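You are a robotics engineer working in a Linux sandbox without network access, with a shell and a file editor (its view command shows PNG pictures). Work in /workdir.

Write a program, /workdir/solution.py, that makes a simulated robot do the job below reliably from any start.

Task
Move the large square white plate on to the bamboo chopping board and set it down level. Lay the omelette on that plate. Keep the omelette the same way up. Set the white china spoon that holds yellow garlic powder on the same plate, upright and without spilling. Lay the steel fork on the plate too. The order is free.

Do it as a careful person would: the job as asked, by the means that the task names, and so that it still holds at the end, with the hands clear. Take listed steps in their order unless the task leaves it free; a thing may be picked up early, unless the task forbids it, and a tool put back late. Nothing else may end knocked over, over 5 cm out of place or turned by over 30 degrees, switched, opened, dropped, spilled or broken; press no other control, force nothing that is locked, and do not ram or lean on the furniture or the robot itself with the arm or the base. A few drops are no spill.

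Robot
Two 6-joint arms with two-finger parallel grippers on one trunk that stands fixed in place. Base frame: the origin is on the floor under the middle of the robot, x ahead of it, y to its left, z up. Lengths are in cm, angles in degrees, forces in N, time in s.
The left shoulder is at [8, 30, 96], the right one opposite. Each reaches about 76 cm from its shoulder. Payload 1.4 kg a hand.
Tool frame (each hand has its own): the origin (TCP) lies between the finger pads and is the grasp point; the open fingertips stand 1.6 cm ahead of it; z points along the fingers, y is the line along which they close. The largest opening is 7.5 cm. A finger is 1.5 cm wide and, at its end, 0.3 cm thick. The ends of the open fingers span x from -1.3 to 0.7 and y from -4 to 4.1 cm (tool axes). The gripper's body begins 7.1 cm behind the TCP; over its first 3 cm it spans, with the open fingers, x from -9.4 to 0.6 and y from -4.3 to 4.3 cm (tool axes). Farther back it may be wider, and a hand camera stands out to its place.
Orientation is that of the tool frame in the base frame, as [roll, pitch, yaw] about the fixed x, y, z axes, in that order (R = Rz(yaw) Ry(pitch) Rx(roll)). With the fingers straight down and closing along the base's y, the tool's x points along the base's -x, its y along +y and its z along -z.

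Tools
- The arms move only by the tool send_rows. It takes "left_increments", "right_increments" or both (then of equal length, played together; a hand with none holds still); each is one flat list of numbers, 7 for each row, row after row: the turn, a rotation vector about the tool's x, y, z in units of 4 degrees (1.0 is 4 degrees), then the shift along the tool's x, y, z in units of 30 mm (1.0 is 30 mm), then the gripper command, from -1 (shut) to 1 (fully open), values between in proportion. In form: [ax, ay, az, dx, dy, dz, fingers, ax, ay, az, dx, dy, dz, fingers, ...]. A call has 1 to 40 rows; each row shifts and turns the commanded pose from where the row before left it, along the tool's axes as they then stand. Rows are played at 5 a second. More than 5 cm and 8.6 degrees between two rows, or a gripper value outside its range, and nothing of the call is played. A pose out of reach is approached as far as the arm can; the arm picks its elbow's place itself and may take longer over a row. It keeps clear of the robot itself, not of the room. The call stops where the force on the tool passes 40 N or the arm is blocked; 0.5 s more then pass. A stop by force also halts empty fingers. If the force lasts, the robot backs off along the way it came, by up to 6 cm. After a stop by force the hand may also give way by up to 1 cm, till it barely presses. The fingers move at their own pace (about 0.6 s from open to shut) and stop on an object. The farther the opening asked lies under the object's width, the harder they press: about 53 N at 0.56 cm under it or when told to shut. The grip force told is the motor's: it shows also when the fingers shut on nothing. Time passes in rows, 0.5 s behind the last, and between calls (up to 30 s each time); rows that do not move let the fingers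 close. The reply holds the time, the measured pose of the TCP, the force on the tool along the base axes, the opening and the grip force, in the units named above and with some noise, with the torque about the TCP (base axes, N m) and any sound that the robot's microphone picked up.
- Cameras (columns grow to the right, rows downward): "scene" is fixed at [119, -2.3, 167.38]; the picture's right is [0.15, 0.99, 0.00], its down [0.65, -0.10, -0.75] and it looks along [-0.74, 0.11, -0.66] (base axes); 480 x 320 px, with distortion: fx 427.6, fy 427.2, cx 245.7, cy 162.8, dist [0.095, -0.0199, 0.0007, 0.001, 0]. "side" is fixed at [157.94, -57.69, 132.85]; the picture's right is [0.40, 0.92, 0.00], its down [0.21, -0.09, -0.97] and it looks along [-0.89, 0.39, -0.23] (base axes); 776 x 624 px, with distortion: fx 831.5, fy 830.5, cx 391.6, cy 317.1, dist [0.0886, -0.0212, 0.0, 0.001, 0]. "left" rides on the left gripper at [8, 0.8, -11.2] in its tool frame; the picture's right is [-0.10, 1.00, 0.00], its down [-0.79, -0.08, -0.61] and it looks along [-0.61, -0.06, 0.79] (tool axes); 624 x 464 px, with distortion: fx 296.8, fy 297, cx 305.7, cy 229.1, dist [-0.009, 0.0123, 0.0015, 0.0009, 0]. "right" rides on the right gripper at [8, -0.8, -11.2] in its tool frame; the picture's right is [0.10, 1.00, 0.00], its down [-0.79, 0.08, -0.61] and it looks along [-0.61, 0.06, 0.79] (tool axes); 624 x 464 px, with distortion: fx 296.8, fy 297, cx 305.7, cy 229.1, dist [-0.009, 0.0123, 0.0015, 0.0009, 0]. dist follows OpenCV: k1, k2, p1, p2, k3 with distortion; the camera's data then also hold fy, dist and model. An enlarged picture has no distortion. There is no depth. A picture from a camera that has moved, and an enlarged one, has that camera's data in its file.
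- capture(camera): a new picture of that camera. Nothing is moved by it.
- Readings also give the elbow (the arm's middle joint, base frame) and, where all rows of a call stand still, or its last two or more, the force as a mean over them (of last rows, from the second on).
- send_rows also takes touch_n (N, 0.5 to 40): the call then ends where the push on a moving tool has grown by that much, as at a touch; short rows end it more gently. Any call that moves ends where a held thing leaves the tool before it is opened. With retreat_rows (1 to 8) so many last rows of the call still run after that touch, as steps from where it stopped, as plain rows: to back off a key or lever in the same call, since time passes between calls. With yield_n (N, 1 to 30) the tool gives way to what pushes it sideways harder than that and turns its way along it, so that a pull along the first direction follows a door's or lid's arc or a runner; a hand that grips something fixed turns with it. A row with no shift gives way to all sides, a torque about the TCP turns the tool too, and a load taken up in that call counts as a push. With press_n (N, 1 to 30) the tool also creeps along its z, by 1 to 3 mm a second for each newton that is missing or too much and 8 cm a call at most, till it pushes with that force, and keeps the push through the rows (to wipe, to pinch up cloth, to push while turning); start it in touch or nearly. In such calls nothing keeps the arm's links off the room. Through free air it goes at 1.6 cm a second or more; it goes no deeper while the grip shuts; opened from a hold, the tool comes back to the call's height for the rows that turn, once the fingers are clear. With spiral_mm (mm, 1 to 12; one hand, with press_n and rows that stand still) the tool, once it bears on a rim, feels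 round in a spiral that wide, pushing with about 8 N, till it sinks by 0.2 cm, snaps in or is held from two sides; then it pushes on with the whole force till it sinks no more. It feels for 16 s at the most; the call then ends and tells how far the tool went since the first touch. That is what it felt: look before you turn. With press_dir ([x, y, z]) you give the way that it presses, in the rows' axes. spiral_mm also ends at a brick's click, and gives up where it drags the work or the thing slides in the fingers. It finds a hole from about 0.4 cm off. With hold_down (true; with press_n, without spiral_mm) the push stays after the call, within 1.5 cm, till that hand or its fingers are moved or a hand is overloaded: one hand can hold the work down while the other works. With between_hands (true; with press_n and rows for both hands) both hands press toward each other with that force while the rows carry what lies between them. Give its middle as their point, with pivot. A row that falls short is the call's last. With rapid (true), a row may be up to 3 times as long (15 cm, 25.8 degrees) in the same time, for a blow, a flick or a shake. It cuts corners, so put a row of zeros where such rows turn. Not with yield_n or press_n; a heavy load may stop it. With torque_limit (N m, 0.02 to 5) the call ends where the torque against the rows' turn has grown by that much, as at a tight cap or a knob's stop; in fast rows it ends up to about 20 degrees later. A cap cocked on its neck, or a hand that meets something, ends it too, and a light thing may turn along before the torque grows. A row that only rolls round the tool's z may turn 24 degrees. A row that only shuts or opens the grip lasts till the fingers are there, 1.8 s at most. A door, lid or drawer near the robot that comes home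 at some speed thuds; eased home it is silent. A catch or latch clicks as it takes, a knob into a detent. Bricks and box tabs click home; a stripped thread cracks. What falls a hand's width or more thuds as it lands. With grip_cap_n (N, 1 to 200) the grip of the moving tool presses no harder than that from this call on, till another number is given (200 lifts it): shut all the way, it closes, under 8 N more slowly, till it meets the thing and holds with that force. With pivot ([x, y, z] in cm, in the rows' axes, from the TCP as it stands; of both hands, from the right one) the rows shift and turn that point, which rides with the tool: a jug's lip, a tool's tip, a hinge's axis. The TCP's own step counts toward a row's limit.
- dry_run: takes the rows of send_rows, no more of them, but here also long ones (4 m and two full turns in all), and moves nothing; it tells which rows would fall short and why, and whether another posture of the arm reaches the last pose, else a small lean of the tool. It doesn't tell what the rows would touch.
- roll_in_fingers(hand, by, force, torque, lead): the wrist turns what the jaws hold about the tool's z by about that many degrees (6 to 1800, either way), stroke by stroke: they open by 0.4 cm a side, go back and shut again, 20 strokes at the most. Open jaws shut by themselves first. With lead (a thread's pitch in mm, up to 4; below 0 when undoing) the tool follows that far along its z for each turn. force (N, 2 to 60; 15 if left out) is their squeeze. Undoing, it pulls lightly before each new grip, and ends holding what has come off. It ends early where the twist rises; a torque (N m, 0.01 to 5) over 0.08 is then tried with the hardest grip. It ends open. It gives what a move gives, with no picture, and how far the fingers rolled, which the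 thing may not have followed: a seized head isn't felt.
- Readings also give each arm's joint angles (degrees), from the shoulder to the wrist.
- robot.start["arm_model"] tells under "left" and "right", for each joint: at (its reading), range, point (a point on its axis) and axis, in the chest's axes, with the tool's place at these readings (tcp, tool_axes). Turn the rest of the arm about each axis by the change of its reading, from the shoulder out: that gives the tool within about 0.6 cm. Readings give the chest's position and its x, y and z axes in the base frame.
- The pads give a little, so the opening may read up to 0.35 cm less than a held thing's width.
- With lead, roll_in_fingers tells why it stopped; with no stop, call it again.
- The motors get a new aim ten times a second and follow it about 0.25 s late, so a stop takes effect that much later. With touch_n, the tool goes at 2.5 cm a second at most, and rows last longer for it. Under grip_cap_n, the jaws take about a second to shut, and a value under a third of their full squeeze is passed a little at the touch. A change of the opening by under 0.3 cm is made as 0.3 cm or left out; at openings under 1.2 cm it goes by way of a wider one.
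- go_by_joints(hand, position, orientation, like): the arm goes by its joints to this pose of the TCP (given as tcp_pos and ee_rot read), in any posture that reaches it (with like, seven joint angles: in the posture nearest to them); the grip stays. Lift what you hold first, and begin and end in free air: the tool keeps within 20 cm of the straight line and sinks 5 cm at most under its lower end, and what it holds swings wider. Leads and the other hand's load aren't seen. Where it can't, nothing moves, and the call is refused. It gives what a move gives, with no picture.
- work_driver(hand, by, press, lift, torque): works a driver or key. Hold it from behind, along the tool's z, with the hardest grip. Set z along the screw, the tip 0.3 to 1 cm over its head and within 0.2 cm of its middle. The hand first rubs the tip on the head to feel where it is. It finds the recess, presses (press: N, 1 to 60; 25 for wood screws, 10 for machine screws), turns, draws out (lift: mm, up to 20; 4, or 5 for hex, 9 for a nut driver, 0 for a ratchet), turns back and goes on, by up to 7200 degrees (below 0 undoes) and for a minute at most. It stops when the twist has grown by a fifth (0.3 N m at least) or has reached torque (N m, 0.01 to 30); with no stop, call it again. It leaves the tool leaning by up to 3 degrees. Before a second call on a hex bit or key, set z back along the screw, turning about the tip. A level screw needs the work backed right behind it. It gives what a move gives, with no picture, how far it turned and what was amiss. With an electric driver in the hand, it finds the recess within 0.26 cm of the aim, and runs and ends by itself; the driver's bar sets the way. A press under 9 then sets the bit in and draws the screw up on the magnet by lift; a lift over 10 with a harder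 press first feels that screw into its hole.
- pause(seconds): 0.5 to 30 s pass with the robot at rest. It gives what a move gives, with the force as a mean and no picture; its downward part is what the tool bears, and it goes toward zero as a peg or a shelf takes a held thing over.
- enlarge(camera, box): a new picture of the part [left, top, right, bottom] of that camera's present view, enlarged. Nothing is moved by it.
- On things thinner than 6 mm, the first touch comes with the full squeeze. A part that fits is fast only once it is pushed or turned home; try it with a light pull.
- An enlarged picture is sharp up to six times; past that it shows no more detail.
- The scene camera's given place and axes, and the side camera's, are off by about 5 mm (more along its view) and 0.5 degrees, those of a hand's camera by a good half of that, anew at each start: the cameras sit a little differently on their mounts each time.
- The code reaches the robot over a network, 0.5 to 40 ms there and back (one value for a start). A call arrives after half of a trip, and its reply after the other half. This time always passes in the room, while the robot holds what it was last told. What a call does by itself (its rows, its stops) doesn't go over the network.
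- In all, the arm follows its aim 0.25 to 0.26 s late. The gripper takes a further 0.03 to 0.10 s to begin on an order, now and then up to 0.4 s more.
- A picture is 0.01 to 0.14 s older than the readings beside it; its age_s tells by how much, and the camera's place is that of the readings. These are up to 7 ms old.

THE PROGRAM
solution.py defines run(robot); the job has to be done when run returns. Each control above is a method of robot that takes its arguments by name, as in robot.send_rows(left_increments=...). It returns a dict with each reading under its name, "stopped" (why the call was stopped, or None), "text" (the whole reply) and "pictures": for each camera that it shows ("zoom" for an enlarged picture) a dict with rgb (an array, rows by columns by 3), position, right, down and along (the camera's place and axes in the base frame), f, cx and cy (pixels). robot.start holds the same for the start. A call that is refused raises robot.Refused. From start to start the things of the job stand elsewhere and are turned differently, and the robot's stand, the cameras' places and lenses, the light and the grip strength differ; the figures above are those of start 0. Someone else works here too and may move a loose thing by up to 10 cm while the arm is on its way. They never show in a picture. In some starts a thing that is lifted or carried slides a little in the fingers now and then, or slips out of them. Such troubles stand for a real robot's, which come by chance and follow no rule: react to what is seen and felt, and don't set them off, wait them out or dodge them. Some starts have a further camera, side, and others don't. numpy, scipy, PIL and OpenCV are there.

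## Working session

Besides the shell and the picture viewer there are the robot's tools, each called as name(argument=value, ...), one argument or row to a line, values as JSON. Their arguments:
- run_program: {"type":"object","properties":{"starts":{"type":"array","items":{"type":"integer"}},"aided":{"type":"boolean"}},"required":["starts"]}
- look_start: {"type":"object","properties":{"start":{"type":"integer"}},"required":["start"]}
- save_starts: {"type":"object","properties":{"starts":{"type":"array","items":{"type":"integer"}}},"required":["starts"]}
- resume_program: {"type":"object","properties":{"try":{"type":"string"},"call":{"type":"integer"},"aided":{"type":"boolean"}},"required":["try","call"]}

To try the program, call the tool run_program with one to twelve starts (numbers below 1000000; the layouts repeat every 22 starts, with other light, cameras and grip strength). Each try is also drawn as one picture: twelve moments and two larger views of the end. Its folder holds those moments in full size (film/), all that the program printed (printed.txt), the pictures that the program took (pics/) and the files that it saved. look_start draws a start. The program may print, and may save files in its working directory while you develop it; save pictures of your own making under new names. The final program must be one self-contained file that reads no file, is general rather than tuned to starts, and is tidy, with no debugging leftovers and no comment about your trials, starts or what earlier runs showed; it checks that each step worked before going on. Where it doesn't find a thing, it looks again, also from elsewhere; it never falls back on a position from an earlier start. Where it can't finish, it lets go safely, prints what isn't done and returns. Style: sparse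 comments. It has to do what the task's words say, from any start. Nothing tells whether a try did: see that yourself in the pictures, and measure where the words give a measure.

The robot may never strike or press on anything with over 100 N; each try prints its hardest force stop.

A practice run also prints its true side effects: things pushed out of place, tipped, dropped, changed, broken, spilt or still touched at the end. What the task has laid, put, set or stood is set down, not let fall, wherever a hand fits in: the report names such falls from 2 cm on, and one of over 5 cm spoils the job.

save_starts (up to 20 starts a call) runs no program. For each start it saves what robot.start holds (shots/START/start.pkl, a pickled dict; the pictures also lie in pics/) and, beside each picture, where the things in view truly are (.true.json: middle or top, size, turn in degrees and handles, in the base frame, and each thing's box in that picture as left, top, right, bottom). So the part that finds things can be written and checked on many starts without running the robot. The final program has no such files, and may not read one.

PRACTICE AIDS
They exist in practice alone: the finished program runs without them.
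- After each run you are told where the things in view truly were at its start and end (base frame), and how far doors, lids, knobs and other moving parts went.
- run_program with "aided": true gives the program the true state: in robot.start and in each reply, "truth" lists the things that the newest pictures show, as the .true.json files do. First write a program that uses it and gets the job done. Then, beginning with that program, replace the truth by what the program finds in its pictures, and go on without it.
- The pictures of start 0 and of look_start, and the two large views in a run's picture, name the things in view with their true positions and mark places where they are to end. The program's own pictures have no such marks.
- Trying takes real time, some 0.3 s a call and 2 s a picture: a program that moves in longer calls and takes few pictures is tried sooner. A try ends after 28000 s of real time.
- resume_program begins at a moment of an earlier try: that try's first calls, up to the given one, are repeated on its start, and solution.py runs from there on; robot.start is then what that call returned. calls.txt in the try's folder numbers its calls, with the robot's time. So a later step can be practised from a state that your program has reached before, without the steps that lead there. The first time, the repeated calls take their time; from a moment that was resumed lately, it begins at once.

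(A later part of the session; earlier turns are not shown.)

View /workdir/runs/062_start550/film.png

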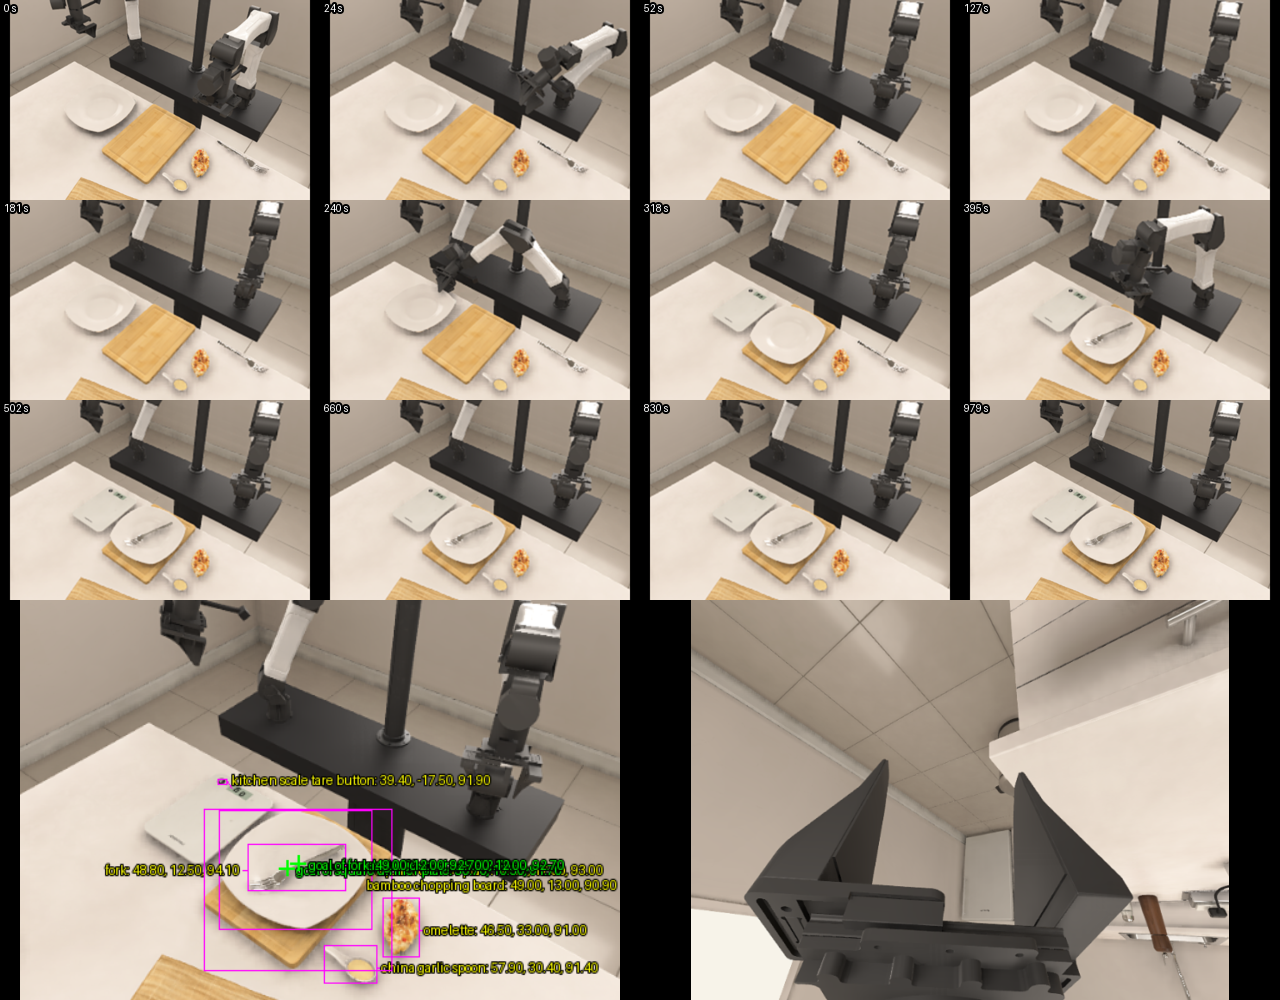

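```bash
cd /workdir && ls runs/062_start550 && ls runs/062_start550/pics | wc -l && cat runs/062_start550/printed.txt && cut -c1-150 runs/062_start550/calls.txt | head -200; wc -l src/*.py; ls dev
```

```text
calls.txt
film
film.png
pics
printed.txt
solution.py
432
Not done: the omelette is not on the plate; the garlic spoon is not on the plate (the omelette is not to be found, or cannot be taken)
1 0.2 s dry_run
2 2.3 s send_rows
3 2.4 s dry_run
4 5.2 s send_rows
5 5.2 s enlarge
6 6.1 s enlarge
7 7.0 s send_rows
8 7.1 s dry_run
9 10.5 s send_rows
10 10.5 s capture
11 10.8 s dry_run
12 15.4 s send_rows
13 15.4 s capture
14 15.7 s dry_run
15 23.9 s send_rows
16 23.9 s capture
17 24.2 s dry_run
18 32.4 s send_rows
19 32.5 s capture
20 32.9 s dry_run
21 40.5 s send_rows
22 40.5 s capture
23 40.9 s dry_run
24 45.5 s send_rows
25 45.5 s capture
26 46.0 s enlarge
27 46.3 s dry_run
28 52.0 s send_rows
29 52.1 s enlarge
30 52.7 s enlarge
31 52.8 s enlarge
32 52.9 s enlarge
33 52.9 s enlarge
34 54.3 s enlarge
35 84.3 s dry_run
36 87.7 s send_rows
37 87.7 s capture
38 87.8 s dry_run
39 89.8 s send_rows
40 89.8 s capture
41 89.9 s dry_run
42 92.0 s send_rows
43 92.1 s capture
44 92.2 s dry_run
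45 94.7 s send_rows
46 96.6 s enlarge
47 126.7 s enlarge
48 153.1 s dry_run
49 154.2 s send_rows
50 154.3 s dry_run
51 159.9 s send_rows
52 160.0 s enlarge
53 162.3 s send_rows
54 164.5 s send_rows
55 165.9 s send_rows
56 165.9 s enlarge
57 168.1 s send_rows
58 169.4 s send_rows
59 171.6 s send_rows
60 173.4 s send_rows
61 173.4 s dry_run
62 179.0 s send_rows
63 179.0 s enlarge
64 179.7 s enlarge
65 179.8 s enlarge
66 179.8 s enlarge
67 181.2 s enlarge
68 181.8 s enlarge
69 181.9 s enlarge
70 182.7 s enlarge
71 185.4 s enlarge
72 185.5 s enlarge
73 185.5 s enlarge
74 187.0 s enlarge
75 198.5 s send_rows
76 198.6 s dry_run
77 202.3 s send_rows
78 202.4 s capture
79 202.5 s dry_run
80 204.5 s send_rows
81 204.5 s capture
82 204.6 s dry_run
83 206.8 s send_rows
84 206.8 s capture
85 206.9 s dry_run
86 209.5 s send_rows
87 211.6 s enlarge
88 227.3 s dry_run
89 228.3 s send_rows
90 228.3 s dry_run
91 235.1 s send_rows
92 235.2 s enlarge
93 237.7 s send_rows
94 239.9 s send_rows
95 241.2 s send_rows
96 241.3 s enlarge
97 243.4 s send_rows
98 245.8 s send_rows
99 246.8 s send_rows
100 252.8 s send_rows
101 252.8 s enlarge
102 255.0 s send_rows
103 256.1 s send_rows
104 257.9 s send_rows
105 260.1 s send_rows
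106 261.8 s send_rows
107 261.9 s dry_run
108 268.9 s send_rows
109 268.9 s enlarge
110 269.6 s enlarge
111 269.7 s enlarge
112 270.5 s enlarge
113 273.1 s enlarge
114 273.1 s enlarge
115 273.2 s enlarge
116 275.0 s enlarge
117 286.5 s send_rows
118 286.6 s dry_run
119 289.9 s send_rows
120 290.0 s capture
121 290.1 s dry_run
122 292.1 s send_rows
123 292.1 s capture
124 292.2 s dry_run
125 294.4 s send_rows
126 294.4 s capture
127 294.5 s dry_run
128 297.6 s send_rows
129 299.7 s enlarge
130 317.6 s dry_run
131 321.3 s send_rows
132 321.4 s capture
133 321.5 s enlarge
134 327.4 s send_rows
135 328.7 s send_rows
136 328.8 s capture
137 328.9 s enlarge
138 335.3 s send_rows
139 337.1 s send_rows
140 339.4 s send_rows
141 339.5 s capture
142 339.6 s enlarge
143 345.7 s send_rows
144 354.3 s send_rows
145 355.6 s send_rows
146 355.7 s capture
147 355.7 s enlarge
148 361.7 s send_rows
149 363.0 s send_rows
150 364.8 s send_rows
151 366.3 s send_rows
152 368.1 s send_rows
153 369.7 s send_rows
154 369.7 s dry_run
155 373.5 s send_rows
156 373.5 s enlarge
157 374.1 s enlarge
158 374.1 s enlarge
159 377.6 s enlarge
160 377.7 s enlarge
161 377.8 s enlarge
162 379.5 s enlarge
163 391.4 s send_rows
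164 391.5 s dry_run
165 394.8 s send_rows
166 394.9 s capture
167 394.9 s dry_run
168 396.9 s send_rows
169 396.9 s capture
170 397.1 s dry_run
171 399.2 s send_rows
172 399.2 s capture
173 399.3 s dry_run
174 401.9 s send_rows
175 404.0 s enlarge
176 421.3 s enlarge
177 421.8 s enlarge
178 421.9 s enlarge
179 422.9 s enlarge
180 425.8 s enlarge
181 425.9 s enlarge
182 425.9 s enlarge
183 435.2 s dry_run
184 438.9 s send_rows
185 438.9 s capture
186 439.1 s dry_run
187 441.0 s send_rows
188 441.0 s capture
189 441.1 s dry_run
190 443.3 s send_rows
191 443.3 s capture
192 443.4 s dry_run
193 446.2 s send_rows
194 461.5 s enlarge
195 462.0 s enlarge
196 462.1 s enlarge
197 463.1 s enlarge
198 466.0 s enlarge
199 466.1 s enlarge
200 466.1 s enlarge
  154 src/a_geom.py
  162 src/b_shapes.py
  281 src/c_vision.py
  218 src/d_arm.py
  263 src/e_room.py
  466 src/f_job.py
 1544 total
all.pkl
all2.pkl
arm0.py
b1.py
build.py
cams.py
chk.py
ed.py
ends.py
ev.py
ev2.py
exp1.py
exp2.py
exp3.py
exp4.py
exp5.py
fk1.py
fk2.py
fk3.py
glare.py
hands.py
inject.py
kin.py
lag.py
lib.py
mkcfg.py
mkp.sh
mkprobe.py
mont.py
p1.py
p2.py
pics.py
pp1.py
pp2.py
pp3.py
probe_slide.py
rect.py
replay.py
seq.py
shove.py
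show.py
slide.py
sp1.py
sp2.py
sp3.py
sp4.py
sum.sh
summ.py
t1.py
tp.py
tr.sh
trace.py
truecam.py
v1.py
v10.py
v11.py
v12.py
v13.py
v14.py
v2.py
v3.py
v4.py
v5.py
v6.py
v7.py
v8.py
v9.py
vis0.py
```

```bash
cd /workdir && cat src/a_geom.py src/b_shapes.py
```

```text
"""Moves the plate on to the chopping board and lays omelette, garlic spoon and fork on it.

Lengths are in cm and angles in degrees. The board is the measure of everything: the scene
camera finds it, and each arm is calibrated on it with its own camera.
"""
import contextlib
import itertools
from collections import Counter, namedtuple

import cv2
import numpy as np
from scipy import ndimage
from scipy.optimize import least_squares
from scipy.spatial.transform import Rotation


class Trouble(Exception):
    """A step did not work."""


# ---------------------------------------------------------------- geometry

UP = np.array([0.0, 0.0, 1.0])


class Pose(namedtuple("Pose", "p R")):
    """A place and its axes, or a stack of them."""

    def carry(self, points):
        return points @ np.swapaxes(self.R, -1, -2) + (self.p if self.p.ndim == 1 else self.p[:, None])

    def local(self, points):
        return (points - self.p) @ self.R

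    def __matmul__(self, other):
        return Pose(self.p + (self.R @ other.p[..., None])[..., 0], self.R @ other.R)

    def inverse(self):
        back = np.swapaxes(self.R, -1, -2)
        return Pose(-(back @ self.p[..., None])[..., 0], back)

    def shifted(self, by):
        return Pose(self.p + by, self.R)

    def pick(self, index):
        return Pose(self.p[index], self.R[index])

    @property
    def yaw(self):
        return np.degrees(np.arctan2(self.R[..., 1, 0], self.R[..., 0, 0]))

    def turned_like(self, other, period):
        """The same, for a thing that looks alike every period degrees."""
        return Pose(self.p, self.R @ rot("z", period * round((other.yaw - self.yaw) / period)))


def rot(axis, degrees):
    a = np.radians(np.asarray(degrees, float))
    i = "xyz".index(axis)
    j, k = (i + 1) % 3, (i + 2) % 3
    m = np.zeros(a.shape + (3, 3))
    m[..., i, i] = 1
    m[..., j, j] = m[..., k, k] = np.cos(a)
    m[..., k, j], m[..., j, k] = np.sin(a), -np.sin(a)
    return m


def turn(vector):
    return Rotation.from_rotvec(vector, degrees=True).as_matrix()


def turn_of(matrix):
    return Rotation.from_matrix(matrix).as_rotvec(degrees=True)


def flat_pose(x, y, z, yaw):
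    return Pose(np.stack(np.broadcast_arrays(x, y, z), -1).astype(float), rot("z", yaw))


def wrap(angle, period=360):
    return (angle + period / 2) % period - period / 2


def combinations(*values):
    return np.array(list(itertools.product(*values)), float).T


def tool_axes(heading, lean, bank=0.0):
    """Fingers down, leant towards the heading, and banked about it."""
    return rot("z", heading) @ rot("x", bank) @ rot("y", 180 - np.asarray(lean, float))


# ---------------------------------------------------------------- the arms' build

MOUNT = {"left": np.array([6.0, 30.0, 96.0]), "right": np.array([6.0, -30.0, 96.0])}
LINKS = np.array([26.4, 25.22, 7.4])
SHOULDER, ELBOW_SET = 2.0, 13.76
WRIST_TO_TCP = np.array([4.4, 0.0, 16.62])
JOINT_RANGE = np.array([[-140, 140], [-88, 118], [20, 175], [-88, 88], [-88, 88], [-118, 118]])
FULL_OPENING = 7.5


def skeleton(hand, q):
    """Shoulder, elbow and the two wrist joints."""
    a = np.radians(np.cumsum([q[1], q[2] - ELBOW_SET, q[3] + ELBOW_SET]))
    steps = np.vstack([[SHOULDER, 0, 0], LINKS[:, None] * np.c_[np.sin(a), 0 * a, np.cos(a)]])
    return MOUNT[hand] + np.cumsum(steps, 0) @ rot("z", q[0]).T


def forward(hand, q):
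    R = rot("z", q[0]) @ rot("y", q[1] + q[2] + q[3]) @ rot("x", q[4]) @ rot("z", q[5])
    return Pose(skeleton(hand, q)[-1] + R @ WRIST_TO_TCP, R)


def joints(hand, pose):
    w = pose.p - pose.R @ WRIST_TO_TCP - MOUNT[hand]
    swing = np.degrees(np.arctan2(w[..., 1], w[..., 0]))
    m = rot("z", -swing) @ pose.R
    pitch = np.arctan2(m[..., 0, 2], m[..., 2, 2]) % (2 * np.pi)
    upper, fore, wrist = LINKS
    r = np.hypot(w[..., 0], w[..., 1]) - SHOULDER - wrist * np.sin(pitch)
    z = w[..., 2] - wrist * np.cos(pitch)
    bend = np.arccos(np.clip((r * r + z * z - upper ** 2 - fore ** 2) / (2 * upper * fore), -1, 1))
    shoulder = np.degrees(np.arctan2(r, z) - np.arctan2(fore * np.sin(bend), upper + fore * np.cos(bend)))
    elbow = np.degrees(bend) + ELBOW_SET
    side = -np.degrees(np.arcsin(np.clip(m[..., 1, 2], -1, 1)))
    roll = np.degrees(np.arctan2(m[..., 1, 0], m[..., 1, 1]))
    return np.stack([swing, shoulder, elbow, np.degrees(pitch) - shoulder - elbow, side, roll], -1)


def slack(q):
    return np.minimum(q - JOINT_RANGE[:, 0], JOINT_RANGE[:, 1] - q).min(-1)


def finger_points(opening):
    """Points on the two fingers, in the tool frame."""
    sections = [(1.6, -0.6, 0.28), (0.8, -1.3, 0.4), (0, -2.0, 0.52), (-0.8, -2.7, 0.65), (-1.6, -3.4, 0.8),
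                (-3, -4.7, 1.35), (-4.5, -6.2, 2.0), (-6, -9.4, 2.5), (-7.5, -9.4, 2.5)]
    one = np.array([(x, opening / 2 + y, z) for z, back, thick in sections
                    for x in np.linspace(back, 0.65, 4) for y in (0, thick)])
    return [one, one * [1, -1, 1]]


def box_points(x, y, z):
    return combinations(x, y, z).T


PALM = box_points(np.linspace(-9.4, 0.6, 5), np.linspace(-4.3, 4.3, 5), (-7.1, -10.1))
MOTOR = box_points((-7.3, -4.4, -1.5), (-2.9, 0, 2.9), (-10, -15, -20))
CAMERA = box_points((-1.3, 1.3), (-2, 0, 2), (-1.3, 1.3)) @ rot("y", 37.6) + [8.7, 0, -12.2]


def hand_parts(opening):
    return finger_points(opening) + [PALM, MOTOR, CAMERA]


# ---------------------------------------------------------------- the things' shapes
# Each has its origin on what it stands on, and x along its length.

COUNTER = 90.0
BOARD_HALF, BOARD_CORNER, BOARD_HEIGHT, BOARD_BEVEL = np.array([14.9, 10.6]), 1.3, 1.75, 0.25
SCALE_REACH, SCALE_HEIGHT = 13.5, 1.8
PLATE_HALF, PLATE_CORNER, PLATE_HEIGHT, PLATE_FOOT = 12.35, 9.8, 2.6, 7.2
FORK_X = [-9.75, -9.0, -7.5, 0.0, 1.6, 2.8, 4.2, 5.6, 6.5, 8.0, 9.75]
FORK_Z = [0.3, 0.15, 0.2, 0.95, 1.1, 0.95, 0.4, 0.1, 0.25, 0.95, 2.15]
FORK_HALF = [0.45, 0.65, 0.63, 0.38, 0.35, 0.5, 1.1, 1.25, 1.25, 1.15, 1.0]
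SPOON_BOWL, SPOON_POWDER = np.array([2.65, 2.05]), np.array([2.15, 1.62])
HANDLE_X = [-6.3, -5.9, -4.3, -3.2, -2.3]
HANDLE_Z = [2.85, 2.65, 2.15, 1.7, 1.4]
HANDLE_HALF = [0.3, 0.65, 0.65, 0.8, 1.1]
OMELETTE_HALF = np.array([5.8, 2.9])


def board_distance(x, y):
    d = np.stack([np.abs(x), np.abs(y)], -1) - BOARD_HALF + BOARD_CORNER
    return np.linalg.norm(np.maximum(d, 0), axis=-1) + np.minimum(d.max(-1), 0) - BOARD_CORNER


def plate_distance(x, y):
    bulge = PLATE_HALF - PLATE_CORNER
    radius = (PLATE_CORNER ** 2 + bulge ** 2) / (2 * bulge)
    far, near = np.maximum(np.abs(x), np.abs(y)), np.minimum(np.abs(x), np.abs(y))
    return np.hypot(far + radius - PLATE_HALF, near) - radius


def plate_profile(radii, heights, edge):
    """Round as far as the last radius, and from there straight to the edge."""
    def height(x, y):
        rim = np.maximum(np.hypot(x, y) - radii[-1], 0)
        share = rim / (rim + np.maximum(-plate_distance(x, y), 1e-6))
        return np.interp(np.hypot(x, y), radii, heights) + (edge - heights[-1]) * share

    return height


plate_top = plate_profile([6.4, 8.4], [1.0, 1.75], PLATE_HEIGHT)
plate_bottom = plate_profile([PLATE_FOOT, 7.4, 8.7], [0, 0.7, 1.42], 2.25)


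def scale_distance(x, y):
    return np.maximum(np.abs(x), np.abs(y)) - SCALE_REACH


def oval_distance(x, y, half):
    k = np.hypot(x / half[0], y / half[1]) + 1e-6
    return (k - 1) * k / (np.hypot(x / half[0] ** 2, y / half[1] ** 2) + 1e-6 / half[1])


def strip_distance(x, y, stations, half):
    return np.maximum(np.abs(y) - np.interp(x, stations, half), np.maximum(stations[0] - x, x - stations[-1]))


def omelette_distance(x, y):
    a, b = OMELETTE_HALF
    radius = (a * a + b * b) / (2 * b)
    return (np.hypot(x, np.abs(y) + radius - b) - radius + oval_distance(x, y, OMELETTE_HALF)) / 2


def spoon_distance(x, y):
    return np.minimum(oval_distance(x, y, SPOON_BOWL), strip_distance(x, y, HANDLE_X, HANDLE_HALF))


def fork_distance(x, y):
    return strip_distance(x, y, FORK_X, FORK_HALF)


def outline(distance, step):
    """Evenly spaced points round a shape, anticlockwise, and their outward normals."""
    axis = np.arange(-16, 16, 0.05)
    inside = (distance(*np.meshgrid(axis, axis)) < 0).astype(np.uint8)
    line = axis[cv2.findContours(inside, cv2.RETR_EXTERNAL, cv2.CHAIN_APPROX_NONE)[0][0][::-1, 0]]
    way = np.r_[0, np.cumsum(np.linalg.norm(np.diff(line, axis=0), axis=1))]
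    points = line[np.searchsorted(way, np.arange(0, way[-1], step))]
    normals = np.stack([distance(*(points + d).T) - distance(*(points - d).T) for d in np.eye(2) * 0.05], 1)
    normals /= np.linalg.norm(normals, axis=1, keepdims=True)
    return points - normals * distance(*points.T)[:, None], normals


def patch(distance, height, feature, weight, low, high, step, along=np.isfinite):
    """Marks where the distance from the shape lies between low and high."""
    axis = np.arange(-round(18 / step), round(18 / step) + 1) * step
    x, y = combinations(axis, axis)
    keep = (distance(x, y) > low) & (distance(x, y) < high) & along(x)
    return [(a, b, float(height(a, b)), feature, weight / keep.sum()) for a, b in zip(x[keep], y[keep])]


def contour(distance, height, weight, step, along=np.isfinite):
    """Marks along the outline; their feature is the direction across the edge."""
    marks = [(x, y, float(height(x, y)), np.degrees(np.arctan2(n[1], n[0])))
             for (x, y), n in zip(*outline(distance, step)) if along(x)]
    return [mark + (weight / len(marks),) for mark in marks]


def underside(distance, bottom, step):
    axis = np.arange(-round(18 / step), round(18 / step) + 1) * step
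    x, y = combinations(axis, axis)
    x, y = np.vstack([outline(distance, step)[0], np.c_[x, y][distance(x, y) < 0]]).T
    return np.c_[x, y, bottom(x, y)]


def level(z):
    return lambda x, y: np.full(np.shape(x), z)


def spoon_top(x, y):
    return np.interp(x, HANDLE_X, HANDLE_Z)


def spoon_bottom(x, y):
    return np.clip(1.1 + 1.2 * oval_distance(x, y, SPOON_BOWL), 0, spoon_top(x, y) - 0.4)


def fork_top(x, y):
    return np.interp(x, FORK_X, FORK_Z)


def powder_distance(x, y):
    return oval_distance(x, y, SPOON_POWDER)


# A mark is (x, y, z, what is to be seen there, weight); the weights' sizes add up to one.
Shape = namedtuple("Shape", "name distance top feet marks period step stride size sure contrast",
                   defaults=[None] * 6 + [0.05])

SCALE = Shape("scale", scale_distance, level(SCALE_HEIGHT), underside(scale_distance, level(0.0), 6))
BOARD = Shape("board", board_distance, level(BOARD_HEIGHT), underside(board_distance, level(0.0), 6),
              patch(board_distance, level(1.0), "yellow", 0.15, -20, -3, 3.0)
              + patch(board_distance, level(1.0), "yellow", 0.35, -1.7, 0, 1.5)
              + patch(board_distance, level(1.0), "yellow", -0.5, 0.5, 2.2, 1.5),
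              period=180, step=0.6, stride=3, size=18.3, sure=0.65)
PLATE = Shape("plate", plate_distance, plate_top, underside(plate_distance, plate_bottom, 2.3),
              contour(plate_distance, level(PLATE_HEIGHT - 0.15), 1.0, 0.6),
              period=90, step=0.25, stride=3, size=13.9, sure=0.4)
OMELETTE = Shape("omelette", omelette_distance, level(2.3),
                 underside(omelette_distance, lambda x, y: np.maximum(0.6 + 0.6 * omelette_distance(x, y), 0), 1.0),
                 patch(omelette_distance, level(1.2), "yellow", 0.35, -1.0, 0, 0.5)
                 + patch(omelette_distance, level(1.2), "toasted", 0.3, -9, -0.7, 0.8)
                 + patch(omelette_distance, level(1.2), "yellow", -0.35, 0.1, 1.1, 0.5),
                 period=180, step=0.3, stride=4, size=5.8, sure=0.4)
SPOON = Shape("spoon", spoon_distance, spoon_top, underside(spoon_distance, spoon_bottom, 0.8),
              patch(powder_distance, level(1.1), "yellow", 0.25, -9, 0, 0.4)
              + patch(powder_distance, level(1.1), "toasted", -0.1, -9, -0.5, 0.6)
              + patch(powder_distance, level(1.1), "yellow", -0.25, 0.1, 0.7, 0.4)
              + contour(spoon_distance, spoon_top, 0.15, 0.4, lambda x: x > -2.3)
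              + contour(spoon_distance, spoon_top, 0.25, 0.3, lambda x: x <= -2.3),
              period=360, step=0.2, stride=4, size=6.4, sure=0.5)
FORK = Shape("fork", fork_distance, fork_top, underside(fork_distance, lambda x, y: fork_top(x, y) - 0.13, 0.8),
             patch(fork_distance, fork_top, "glinting", 0.15, -9, 0, 0.45, lambda x: x < 6)
             + patch(fork_distance, fork_top, "glinting", 0.18, -9, 0, 0.45, lambda x: x > 6)
             + patch(fork_distance, fork_top, "glinting", -0.07, 0.45, 1.1, 0.6, lambda x: x < 0)
             + patch(fork_distance, fork_top, "glinting", -0.12, 0.4, 1.6, 0.6, lambda x: abs(x) > 10)
             + contour(fork_distance, fork_top, 0.32, 0.5, lambda x: abs(x) < 9.2)
             + contour(fork_distance, fork_top, 0.16, 0.15, lambda x: x < -9.2),
             period=360, step=0.2, stride=2, size=9.8, sure=0.42, contrast=0.2)
SHAPES = {shape.name: shape for shape in (SCALE, BOARD, PLATE, OMELETTE, SPOON, FORK)}
BOARD_OUTLINE = outline(board_distance, 0.6)
```

```bash
cd /workdir && cat src/c_vision.py
```

```text
# ---------------------------------------------------------------- seeing

DOUBT, GLARE = 0.07, 246


def yellowness(rgb):
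    warm = np.minimum(rgb[..., 0], rgb[..., 1])
    return (warm - rgb[..., 2]) / (warm + rgb[..., 2] + 20)


def sample(image, pixels):
    pixels = np.clip(pixels, -9, 9999).astype(np.float32)
    return cv2.remap(image, pixels, None, cv2.INTER_LINEAR, borderMode=cv2.BORDER_REPLICATE)


def clear_of_plate(plate, points, eye, margin):
    if plate is None:
        return True
    points, eye = plate.local(points), plate.local(eye)
    x, y, z = np.moveaxis(points, -1, 0)
    share = (PLATE_HEIGHT - z) / (eye[..., 2] - z)
    covered = plate_distance(x + share * (eye[..., 0] - x), y + share * (eye[..., 1] - y)) < margin
    return ~covered | (z >= np.interp(np.hypot(x, y), (PLATE_FOOT, 13), (0.5, PLATE_HEIGHT - 0.6)))


class View:
    """A picture without distortion, its camera's pose, and where nothing hides the counter."""

    def __init__(self, picture):
        self.f, self.centre = picture["f"], np.array([picture["cx"], picture["cy"]])
        axes = np.array([picture["right"], picture["down"], picture["along"]]).T
        self.given = self.pose = Pose(np.array(picture["position"], float), turn(turn_of(axes)))
        self.rgb = picture["rgb"].astype(np.float32)
        self.free = np.zeros(self.rgb.shape[:2], np.float32)
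        self.free[2:-2, 2:-2] = 1
        if picture.get("dist") is not None:
            lens = [np.array([[self.f, 0, self.centre[0]], [0, fy, self.centre[1]], [0, 0, 1]])
                    for fy in (picture.get("fy", self.f), self.f)]
            pixels = cv2.initUndistortRectifyMap(lens[0], np.array(picture["dist"], float), None, lens[1],
                                                 self.free.shape[::-1], cv2.CV_32FC2)[0]
            self.rgb, self.free = sample(self.rgb, pixels), sample(self.free, pixels)
            self.free[[0, -1]] = self.free[:, [0, -1]] = 0
        self.rgb = cv2.GaussianBlur(self.rgb, (0, 0), 0.6)
        self.grey = self.rgb.mean(2)
        self.yellow = yellowness(self.rgb)
        bright = self.grey >= np.median(self.grey)
        self.cast = np.percentile(self.yellow[bright], 20)
        self.plate = None

    def project(self, points, pose=None):
        seen = (pose or self.pose).local(points)
        return self.f * seen[..., :2] / np.maximum(seen[..., 2:], 0.3) + self.centre

    def shadow(self, points, margin):
        """The pixels that a convex body covers."""
        mask = np.zeros(self.free.shape, np.uint8)
        points = points[self.pose.local(points)[:, 2] > 0.5]
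        if len(points) > 2:
            hull = cv2.convexHull(self.project(points).round().astype(np.int32))
            cv2.fillConvexPoly(mask, hull, 1)
            cv2.polylines(mask, [hull], True, 1, 2 * margin + 1)
        return mask > 0

    def hide(self, bodies, margin=4):
        for points in bodies:
            self.free[self.shadow(points, margin)] = 0

    def sees(self, points):
        return sample(self.free, self.project(points)) * clear_of_plate(self.plate, points, self.pose.p, 0.0)

    def features(self, points, step, contrast):
        """What the picture shows on a grid of points, from -1 to 1, and how much that counts."""
        pixels = self.project(points)
        stretch = [np.linalg.norm(np.gradient(pixels, axis=a), axis=2) for a in (0, 1)]
        trust = self.sees(points) * np.minimum(np.sqrt(stretch[0] * stretch[1]), 2.0) ** 0.5
        rgb = cv2.GaussianBlur(sample(self.rgb, pixels), (0, 0), 0.7)
        trust = cv2.erode((trust * np.where(rgb.min(2) > GLARE, 0.25, 1)).astype(np.float32), np.ones((3, 3)))
        yellow = np.clip((yellowness(rgb) - self.cast - 0.07) / 0.04, -1, 1)
        red = (rgb[..., 0] - rgb[..., 1]) / (rgb[..., 0] + rgb[..., 1] + 20)
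        blur = lambda a, cm: cv2.GaussianBlur(a, (0, 0), cm / step)
        mottle = blur(np.abs(red - blur(red, 0.5)), 0.4)
        shade = np.log(rgb.mean(2) + 20)
        glint = blur(np.abs(shade - blur(shade, 0.25)), 0.12)
        slope_x, slope_y = np.gradient(shade, step)
        slope = slope_x + 1j * slope_y
        return {"yellow": yellow.astype(np.float32),
                "toasted": np.clip(mottle / 0.008 - 1.5, -1, 1),
                "glinting": np.clip(glint / 0.016, 0, 2) * (yellow < 0) - 1,
                "edge": slope ** 2 / (np.abs(slope) ** 2 + contrast ** 2)}, trust


def photo(robot, camera, box=None):
    """A new view; from a dark camera, the brightened mean of many pictures."""
    def take():
        if box is None:
            return robot.capture(camera=camera)["pictures"][camera]
        return robot.enlarge(camera=camera, box=[int(v) for v in box])["pictures"]["zoom"]

    picture = take()
    gain = 200 / max(np.percentile(robot.start["pictures"][camera]["rgb"], 90), 2)
    if gain > 2:
        mean = np.mean([take()["rgb"] for _ in range(min(int(gain), 30))], 0)
        picture = dict(picture, rgb=gain * cv2.GaussianBlur(mean, (0, 0), min(gain / 20, 1.2)))
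    return View(picture)


def search(shape, views, ground, low, high, step, yaws, count=1):
    """The poses between two corners that best explain the views, and their scores (at most 1)."""
    places, heights, features, weights = zip(*[(m[:2], round(m[2] / shape.step / 1.5), *m[3:]) for m in shape.marks])
    cells = np.rint(np.array(places) @ rot("z", -yaws)[:, :2, :2] / step).astype(int)
    pad = np.abs(cells).max((0, 1)) + int(1 / step)
    x, y = np.meshgrid(*(np.arange(a - n * step, b + (n + 0.5) * step, step) for a, b, n in zip(low, high, pad)),
                       indexing="ij")
    floor = ground(x, y)
    views = [view for view in views if view.sees(np.stack([x, y, floor + 1], -1)[::6, ::6]).any()] or views[:1]
    layers = {}
    for height in set(heights):
        z = np.mean([mark[2] for mark, k in zip(shape.marks, heights) if k == height])
        seen = [view.features(np.stack([x, y, floor + z], -1), step, shape.contrast) for view in views]
        total = np.maximum(sum(trust for _, trust in seen), 0.3)
        layers[height] = {key: sum(f[key] * trust for f, trust in seen) / total for key in seen[0][0]}
        edge = layers[height]["edge"]
        layers[height]["edge"] = edge.real.astype(np.float32), edge.imag.astype(np.float32)
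    x, y, floor = (a[pad[0]:-pad[0], pad[1]:-pad[1]] for a in (x, y, floor))
    scores = np.zeros((len(yaws), *x.shape), np.float32)
    for yaw, score, corners in zip(yaws, scores, cells + pad):
        for (i, j), height, feature, weight in zip(corners, heights, features, weights):
            window = slice(i, i + x.shape[0]), slice(j, j + x.shape[1])
            if isinstance(feature, str):
                cv2.scaleAdd(layers[height][feature][window], weight, score, score)
            else:
                double = np.radians(2 * (feature + yaw))
                for part, share in zip(layers[height]["edge"], (np.cos(double), np.sin(double))):
                    cv2.scaleAdd(part[window], weight * share, score, score)
    for _ in range(count):
        k, i, j = np.unravel_index(scores.argmax(), scores.shape)
        yield flat_pose(x[i, j], y[i, j], floor[i, j], yaws[k]), float(scores[k, i, j])
        alike = np.abs(wrap(yaws - yaws[k], shape.period)) < 40
        scores[alike[:, None, None] & (np.hypot(x - x[i, j], y - y[i, j]) < shape.size / 2)] = -1


def at_rest(shape, pose, ground):
    """How the shape comes to lie at that place."""
    pitch, roll = combinations(range(-24, 25, 2), range(-12, 13, 4))
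    poses = Pose(np.tile(pose.p, (len(pitch), 1)), rot("z", pose.yaw) @ rot("y", pitch) @ rot("x", roll))
    sink = gaps(poses.carry(shape.feet), ground).min(1)
    best = (sink - 0.005 * np.hypot(pitch, roll)).argmax()
    return poses.pick(best).shifted(-sink[best] * UP)


def plane(pose):
    (a, b, c), (x0, y0, z0) = pose.R[:, 2], pose.p
    return lambda x, y: z0 - (a * (x - x0) + b * (y - y0)) / c


def nearby(shape, views, ground, pose, reach, swing, fineness=1):
    """The best resting pose within that reach and swing, and its score."""
    pose, stride = at_rest(shape, pose, ground), shape.stride / fineness
    best, score = next(search(shape, views, plane(pose), pose.p[:2] - reach, pose.p[:2] + reach, shape.step / fineness,
                              pose.yaw + stride * np.arange(-int(swing / stride), int(swing / stride) + 1)))
    return Pose(best.p, pose.R @ rot("z", best.yaw - pose.yaw)), score


def refine(shape, views, ground, pose, leeway=4):
    """The best pose close by, and the evidence for it: above nought if what is in view matches."""
    pose, score = nearby(shape, views, ground, pose, leeway * shape.step, leeway * shape.stride / 2, 2.5)
    marks = pose.carry(np.array([mark[:3] for mark in shape.marks]))
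    seen = np.max([view.sees(marks[None])[0] for view in views], 0)
    return pose, score - shape.sure * (seen @ np.abs([mark[4] for mark in shape.marks]))


def find(shape, views, grounds, low, high, expected=None):
    """The likeliest pose on any of the grounds, and its evidence; the expected one has the benefit of the doubt."""
    found = []
    for ground in grounds:
        for pose, _ in search(shape, views, ground, low, high, shape.step, np.arange(0, shape.period, shape.stride), 6):
            for _ in range(2):
                if at_rest(shape, pose, ground).R[2, 2] < 0.999:
                    pose, _ = nearby(shape, views, ground, pose, 2.5, 14)
            found.append(refine(shape, views, ground, pose))
        if expected is not None:
            pose, evidence = refine(shape, views, ground, expected)
            found.append((pose, evidence + DOUBT))
        best = max(found, key=lambda match: match[1])
        if best[1] > 0.22:
            break
    return best


def gaps(points, ground):
    return points[..., 2] - ground(points[..., 0], points[..., 1])


def board_silhouette(board, eye):
    """Points on the board's outline as seen from the eye, and the outline's direction there."""
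    points, normals = BOARD_OUTLINE
    eye = board.local(eye)
    facing = ((eye[:2] - points) * normals).sum(1)
    rise = eye[2] - BOARD_HEIGHT / 2
    out, up = np.stack([np.full(len(points), rise), -facing]) / np.hypot(rise, facing)
    z = np.where(facing > 0, BOARD_BEVEL, BOARD_HEIGHT - BOARD_BEVEL) + BOARD_BEVEL * up
    return (np.c_[points - normals * BOARD_BEVEL * (1 - out[:, None]), z],
            np.c_[-normals[:, 1], normals[:, 0], 0 * z])


def jacobian(function, x, step=1e-3):
    base = function(x)
    return np.stack([(function(x + step * e) - base) / step for e in np.eye(len(x))], -1)


class Fit:
    """Parameters with a prior, fitted to the board's outline in one picture after another."""

    def __init__(self, mean, spread):
        self.mean, self.spread = np.array(mean, float), np.array(spread, float)
        self.x, self.cov, self.terms = self.mean.copy(), np.diag(self.spread ** 2), []

    def solve(self, terms, x, scale=1.0):
        def residuals(x):
            miss = np.concatenate([term(x) for term in terms])
            soft = np.sign(miss) * scale * np.sqrt(np.log1p((miss / scale) ** 2))
            return np.r_[soft / 2.5, (x - self.mean) / self.spread]

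        result = least_squares(residuals, x, x_scale=self.spread, max_nfev=12, ftol=1e-4)
        return result.x, np.linalg.inv(result.jac.T @ result.jac)

    def add(self, term):
        self.terms.append(term)
        self.x, self.cov = self.solve(self.terms, self.x)

    def add_outline(self, view, poses):
        """poses(x) gives camera and board. Tells whether the outline was seen."""
        def pixels(x, points):
            camera, board = poses(x)
            return view.project(board.carry(points), camera)

        x = self.x
        for reach in (70, 25, 10, 5, 3):
            camera, board = poses(x)
            points, along = board_silhouette(board, camera.p)
            at = pixels(x, points)
            normals = (pixels(x, points + 0.05 * along) - at) @ [[0, 1], [-1, 0]]
            normals /= np.linalg.norm(normals, axis=1, keepdims=True) + 1e-9
            offsets = np.arange(-reach - 1, reach + 1.1, 0.5)
            lines = at[:, None] + offsets[:, None] * normals[:, None]
            yellow, free = sample(view.yellow, lines), sample(view.free, lines) > 0.99
            free = free[:, :-4] & free[:, 4:]
            drop = (yellow[:, :-4] - yellow[:, 4:]) * free
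            offsets = offsets[2:-2]
            if reach > 20:
                x = self.guess(x, lambda x: (pixels(x, points) * normals).sum(1), drop, offsets, reach)
                continue
            rows, peak = np.arange(len(at)), drop.argmax(1).clip(1, len(offsets) - 2)
            before, top, after = (drop[rows, peak + k] for k in (-1, 0, 1))
            found = (top > 0.035) & (top >= np.maximum(before, after)) & free.all(1)
            if found.sum() < 40:
                return False
            shift = offsets[peak] + 0.25 * (before - after) / np.minimum(before - 2 * top + after, -1e-6)
            edge, normals, points = (at + shift[:, None] * normals)[found], normals[found], points[found]

            def term(x, edge=edge, normals=normals, points=points):
                return ((pixels(x, points) - edge) * normals).sum(1)

            x, cov = self.solve(self.terms + [term], x, reach / 3)
        if (np.abs(term(x)) < 1.5).sum() < max(40, 0.65 * free.all(1).sum()):
            return False
        self.terms.append(term)
        self.x, self.cov = x, cov
        return True

    def guess(self, x, across, drop, offsets, reach):
        """The likely parameters that put most of the outline on edges."""
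        trials = np.random.default_rng(0).multivariate_normal(0 * x, self.cov, 6000) * reach / 60
        trials[0] = 0
        shifts = trials @ jacobian(across, x).T
        near = ndimage.gaussian_filter1d(np.clip(drop, 0, 0.1), reach / 6, axis=1)
        index = np.rint((shifts - offsets[0]) * 2).clip(0, len(offsets) - 1).astype(int)
        near[:, [0, -1]] = 0
        return x + trials[near[np.arange(len(near)), index].sum(1).argmax()]
```

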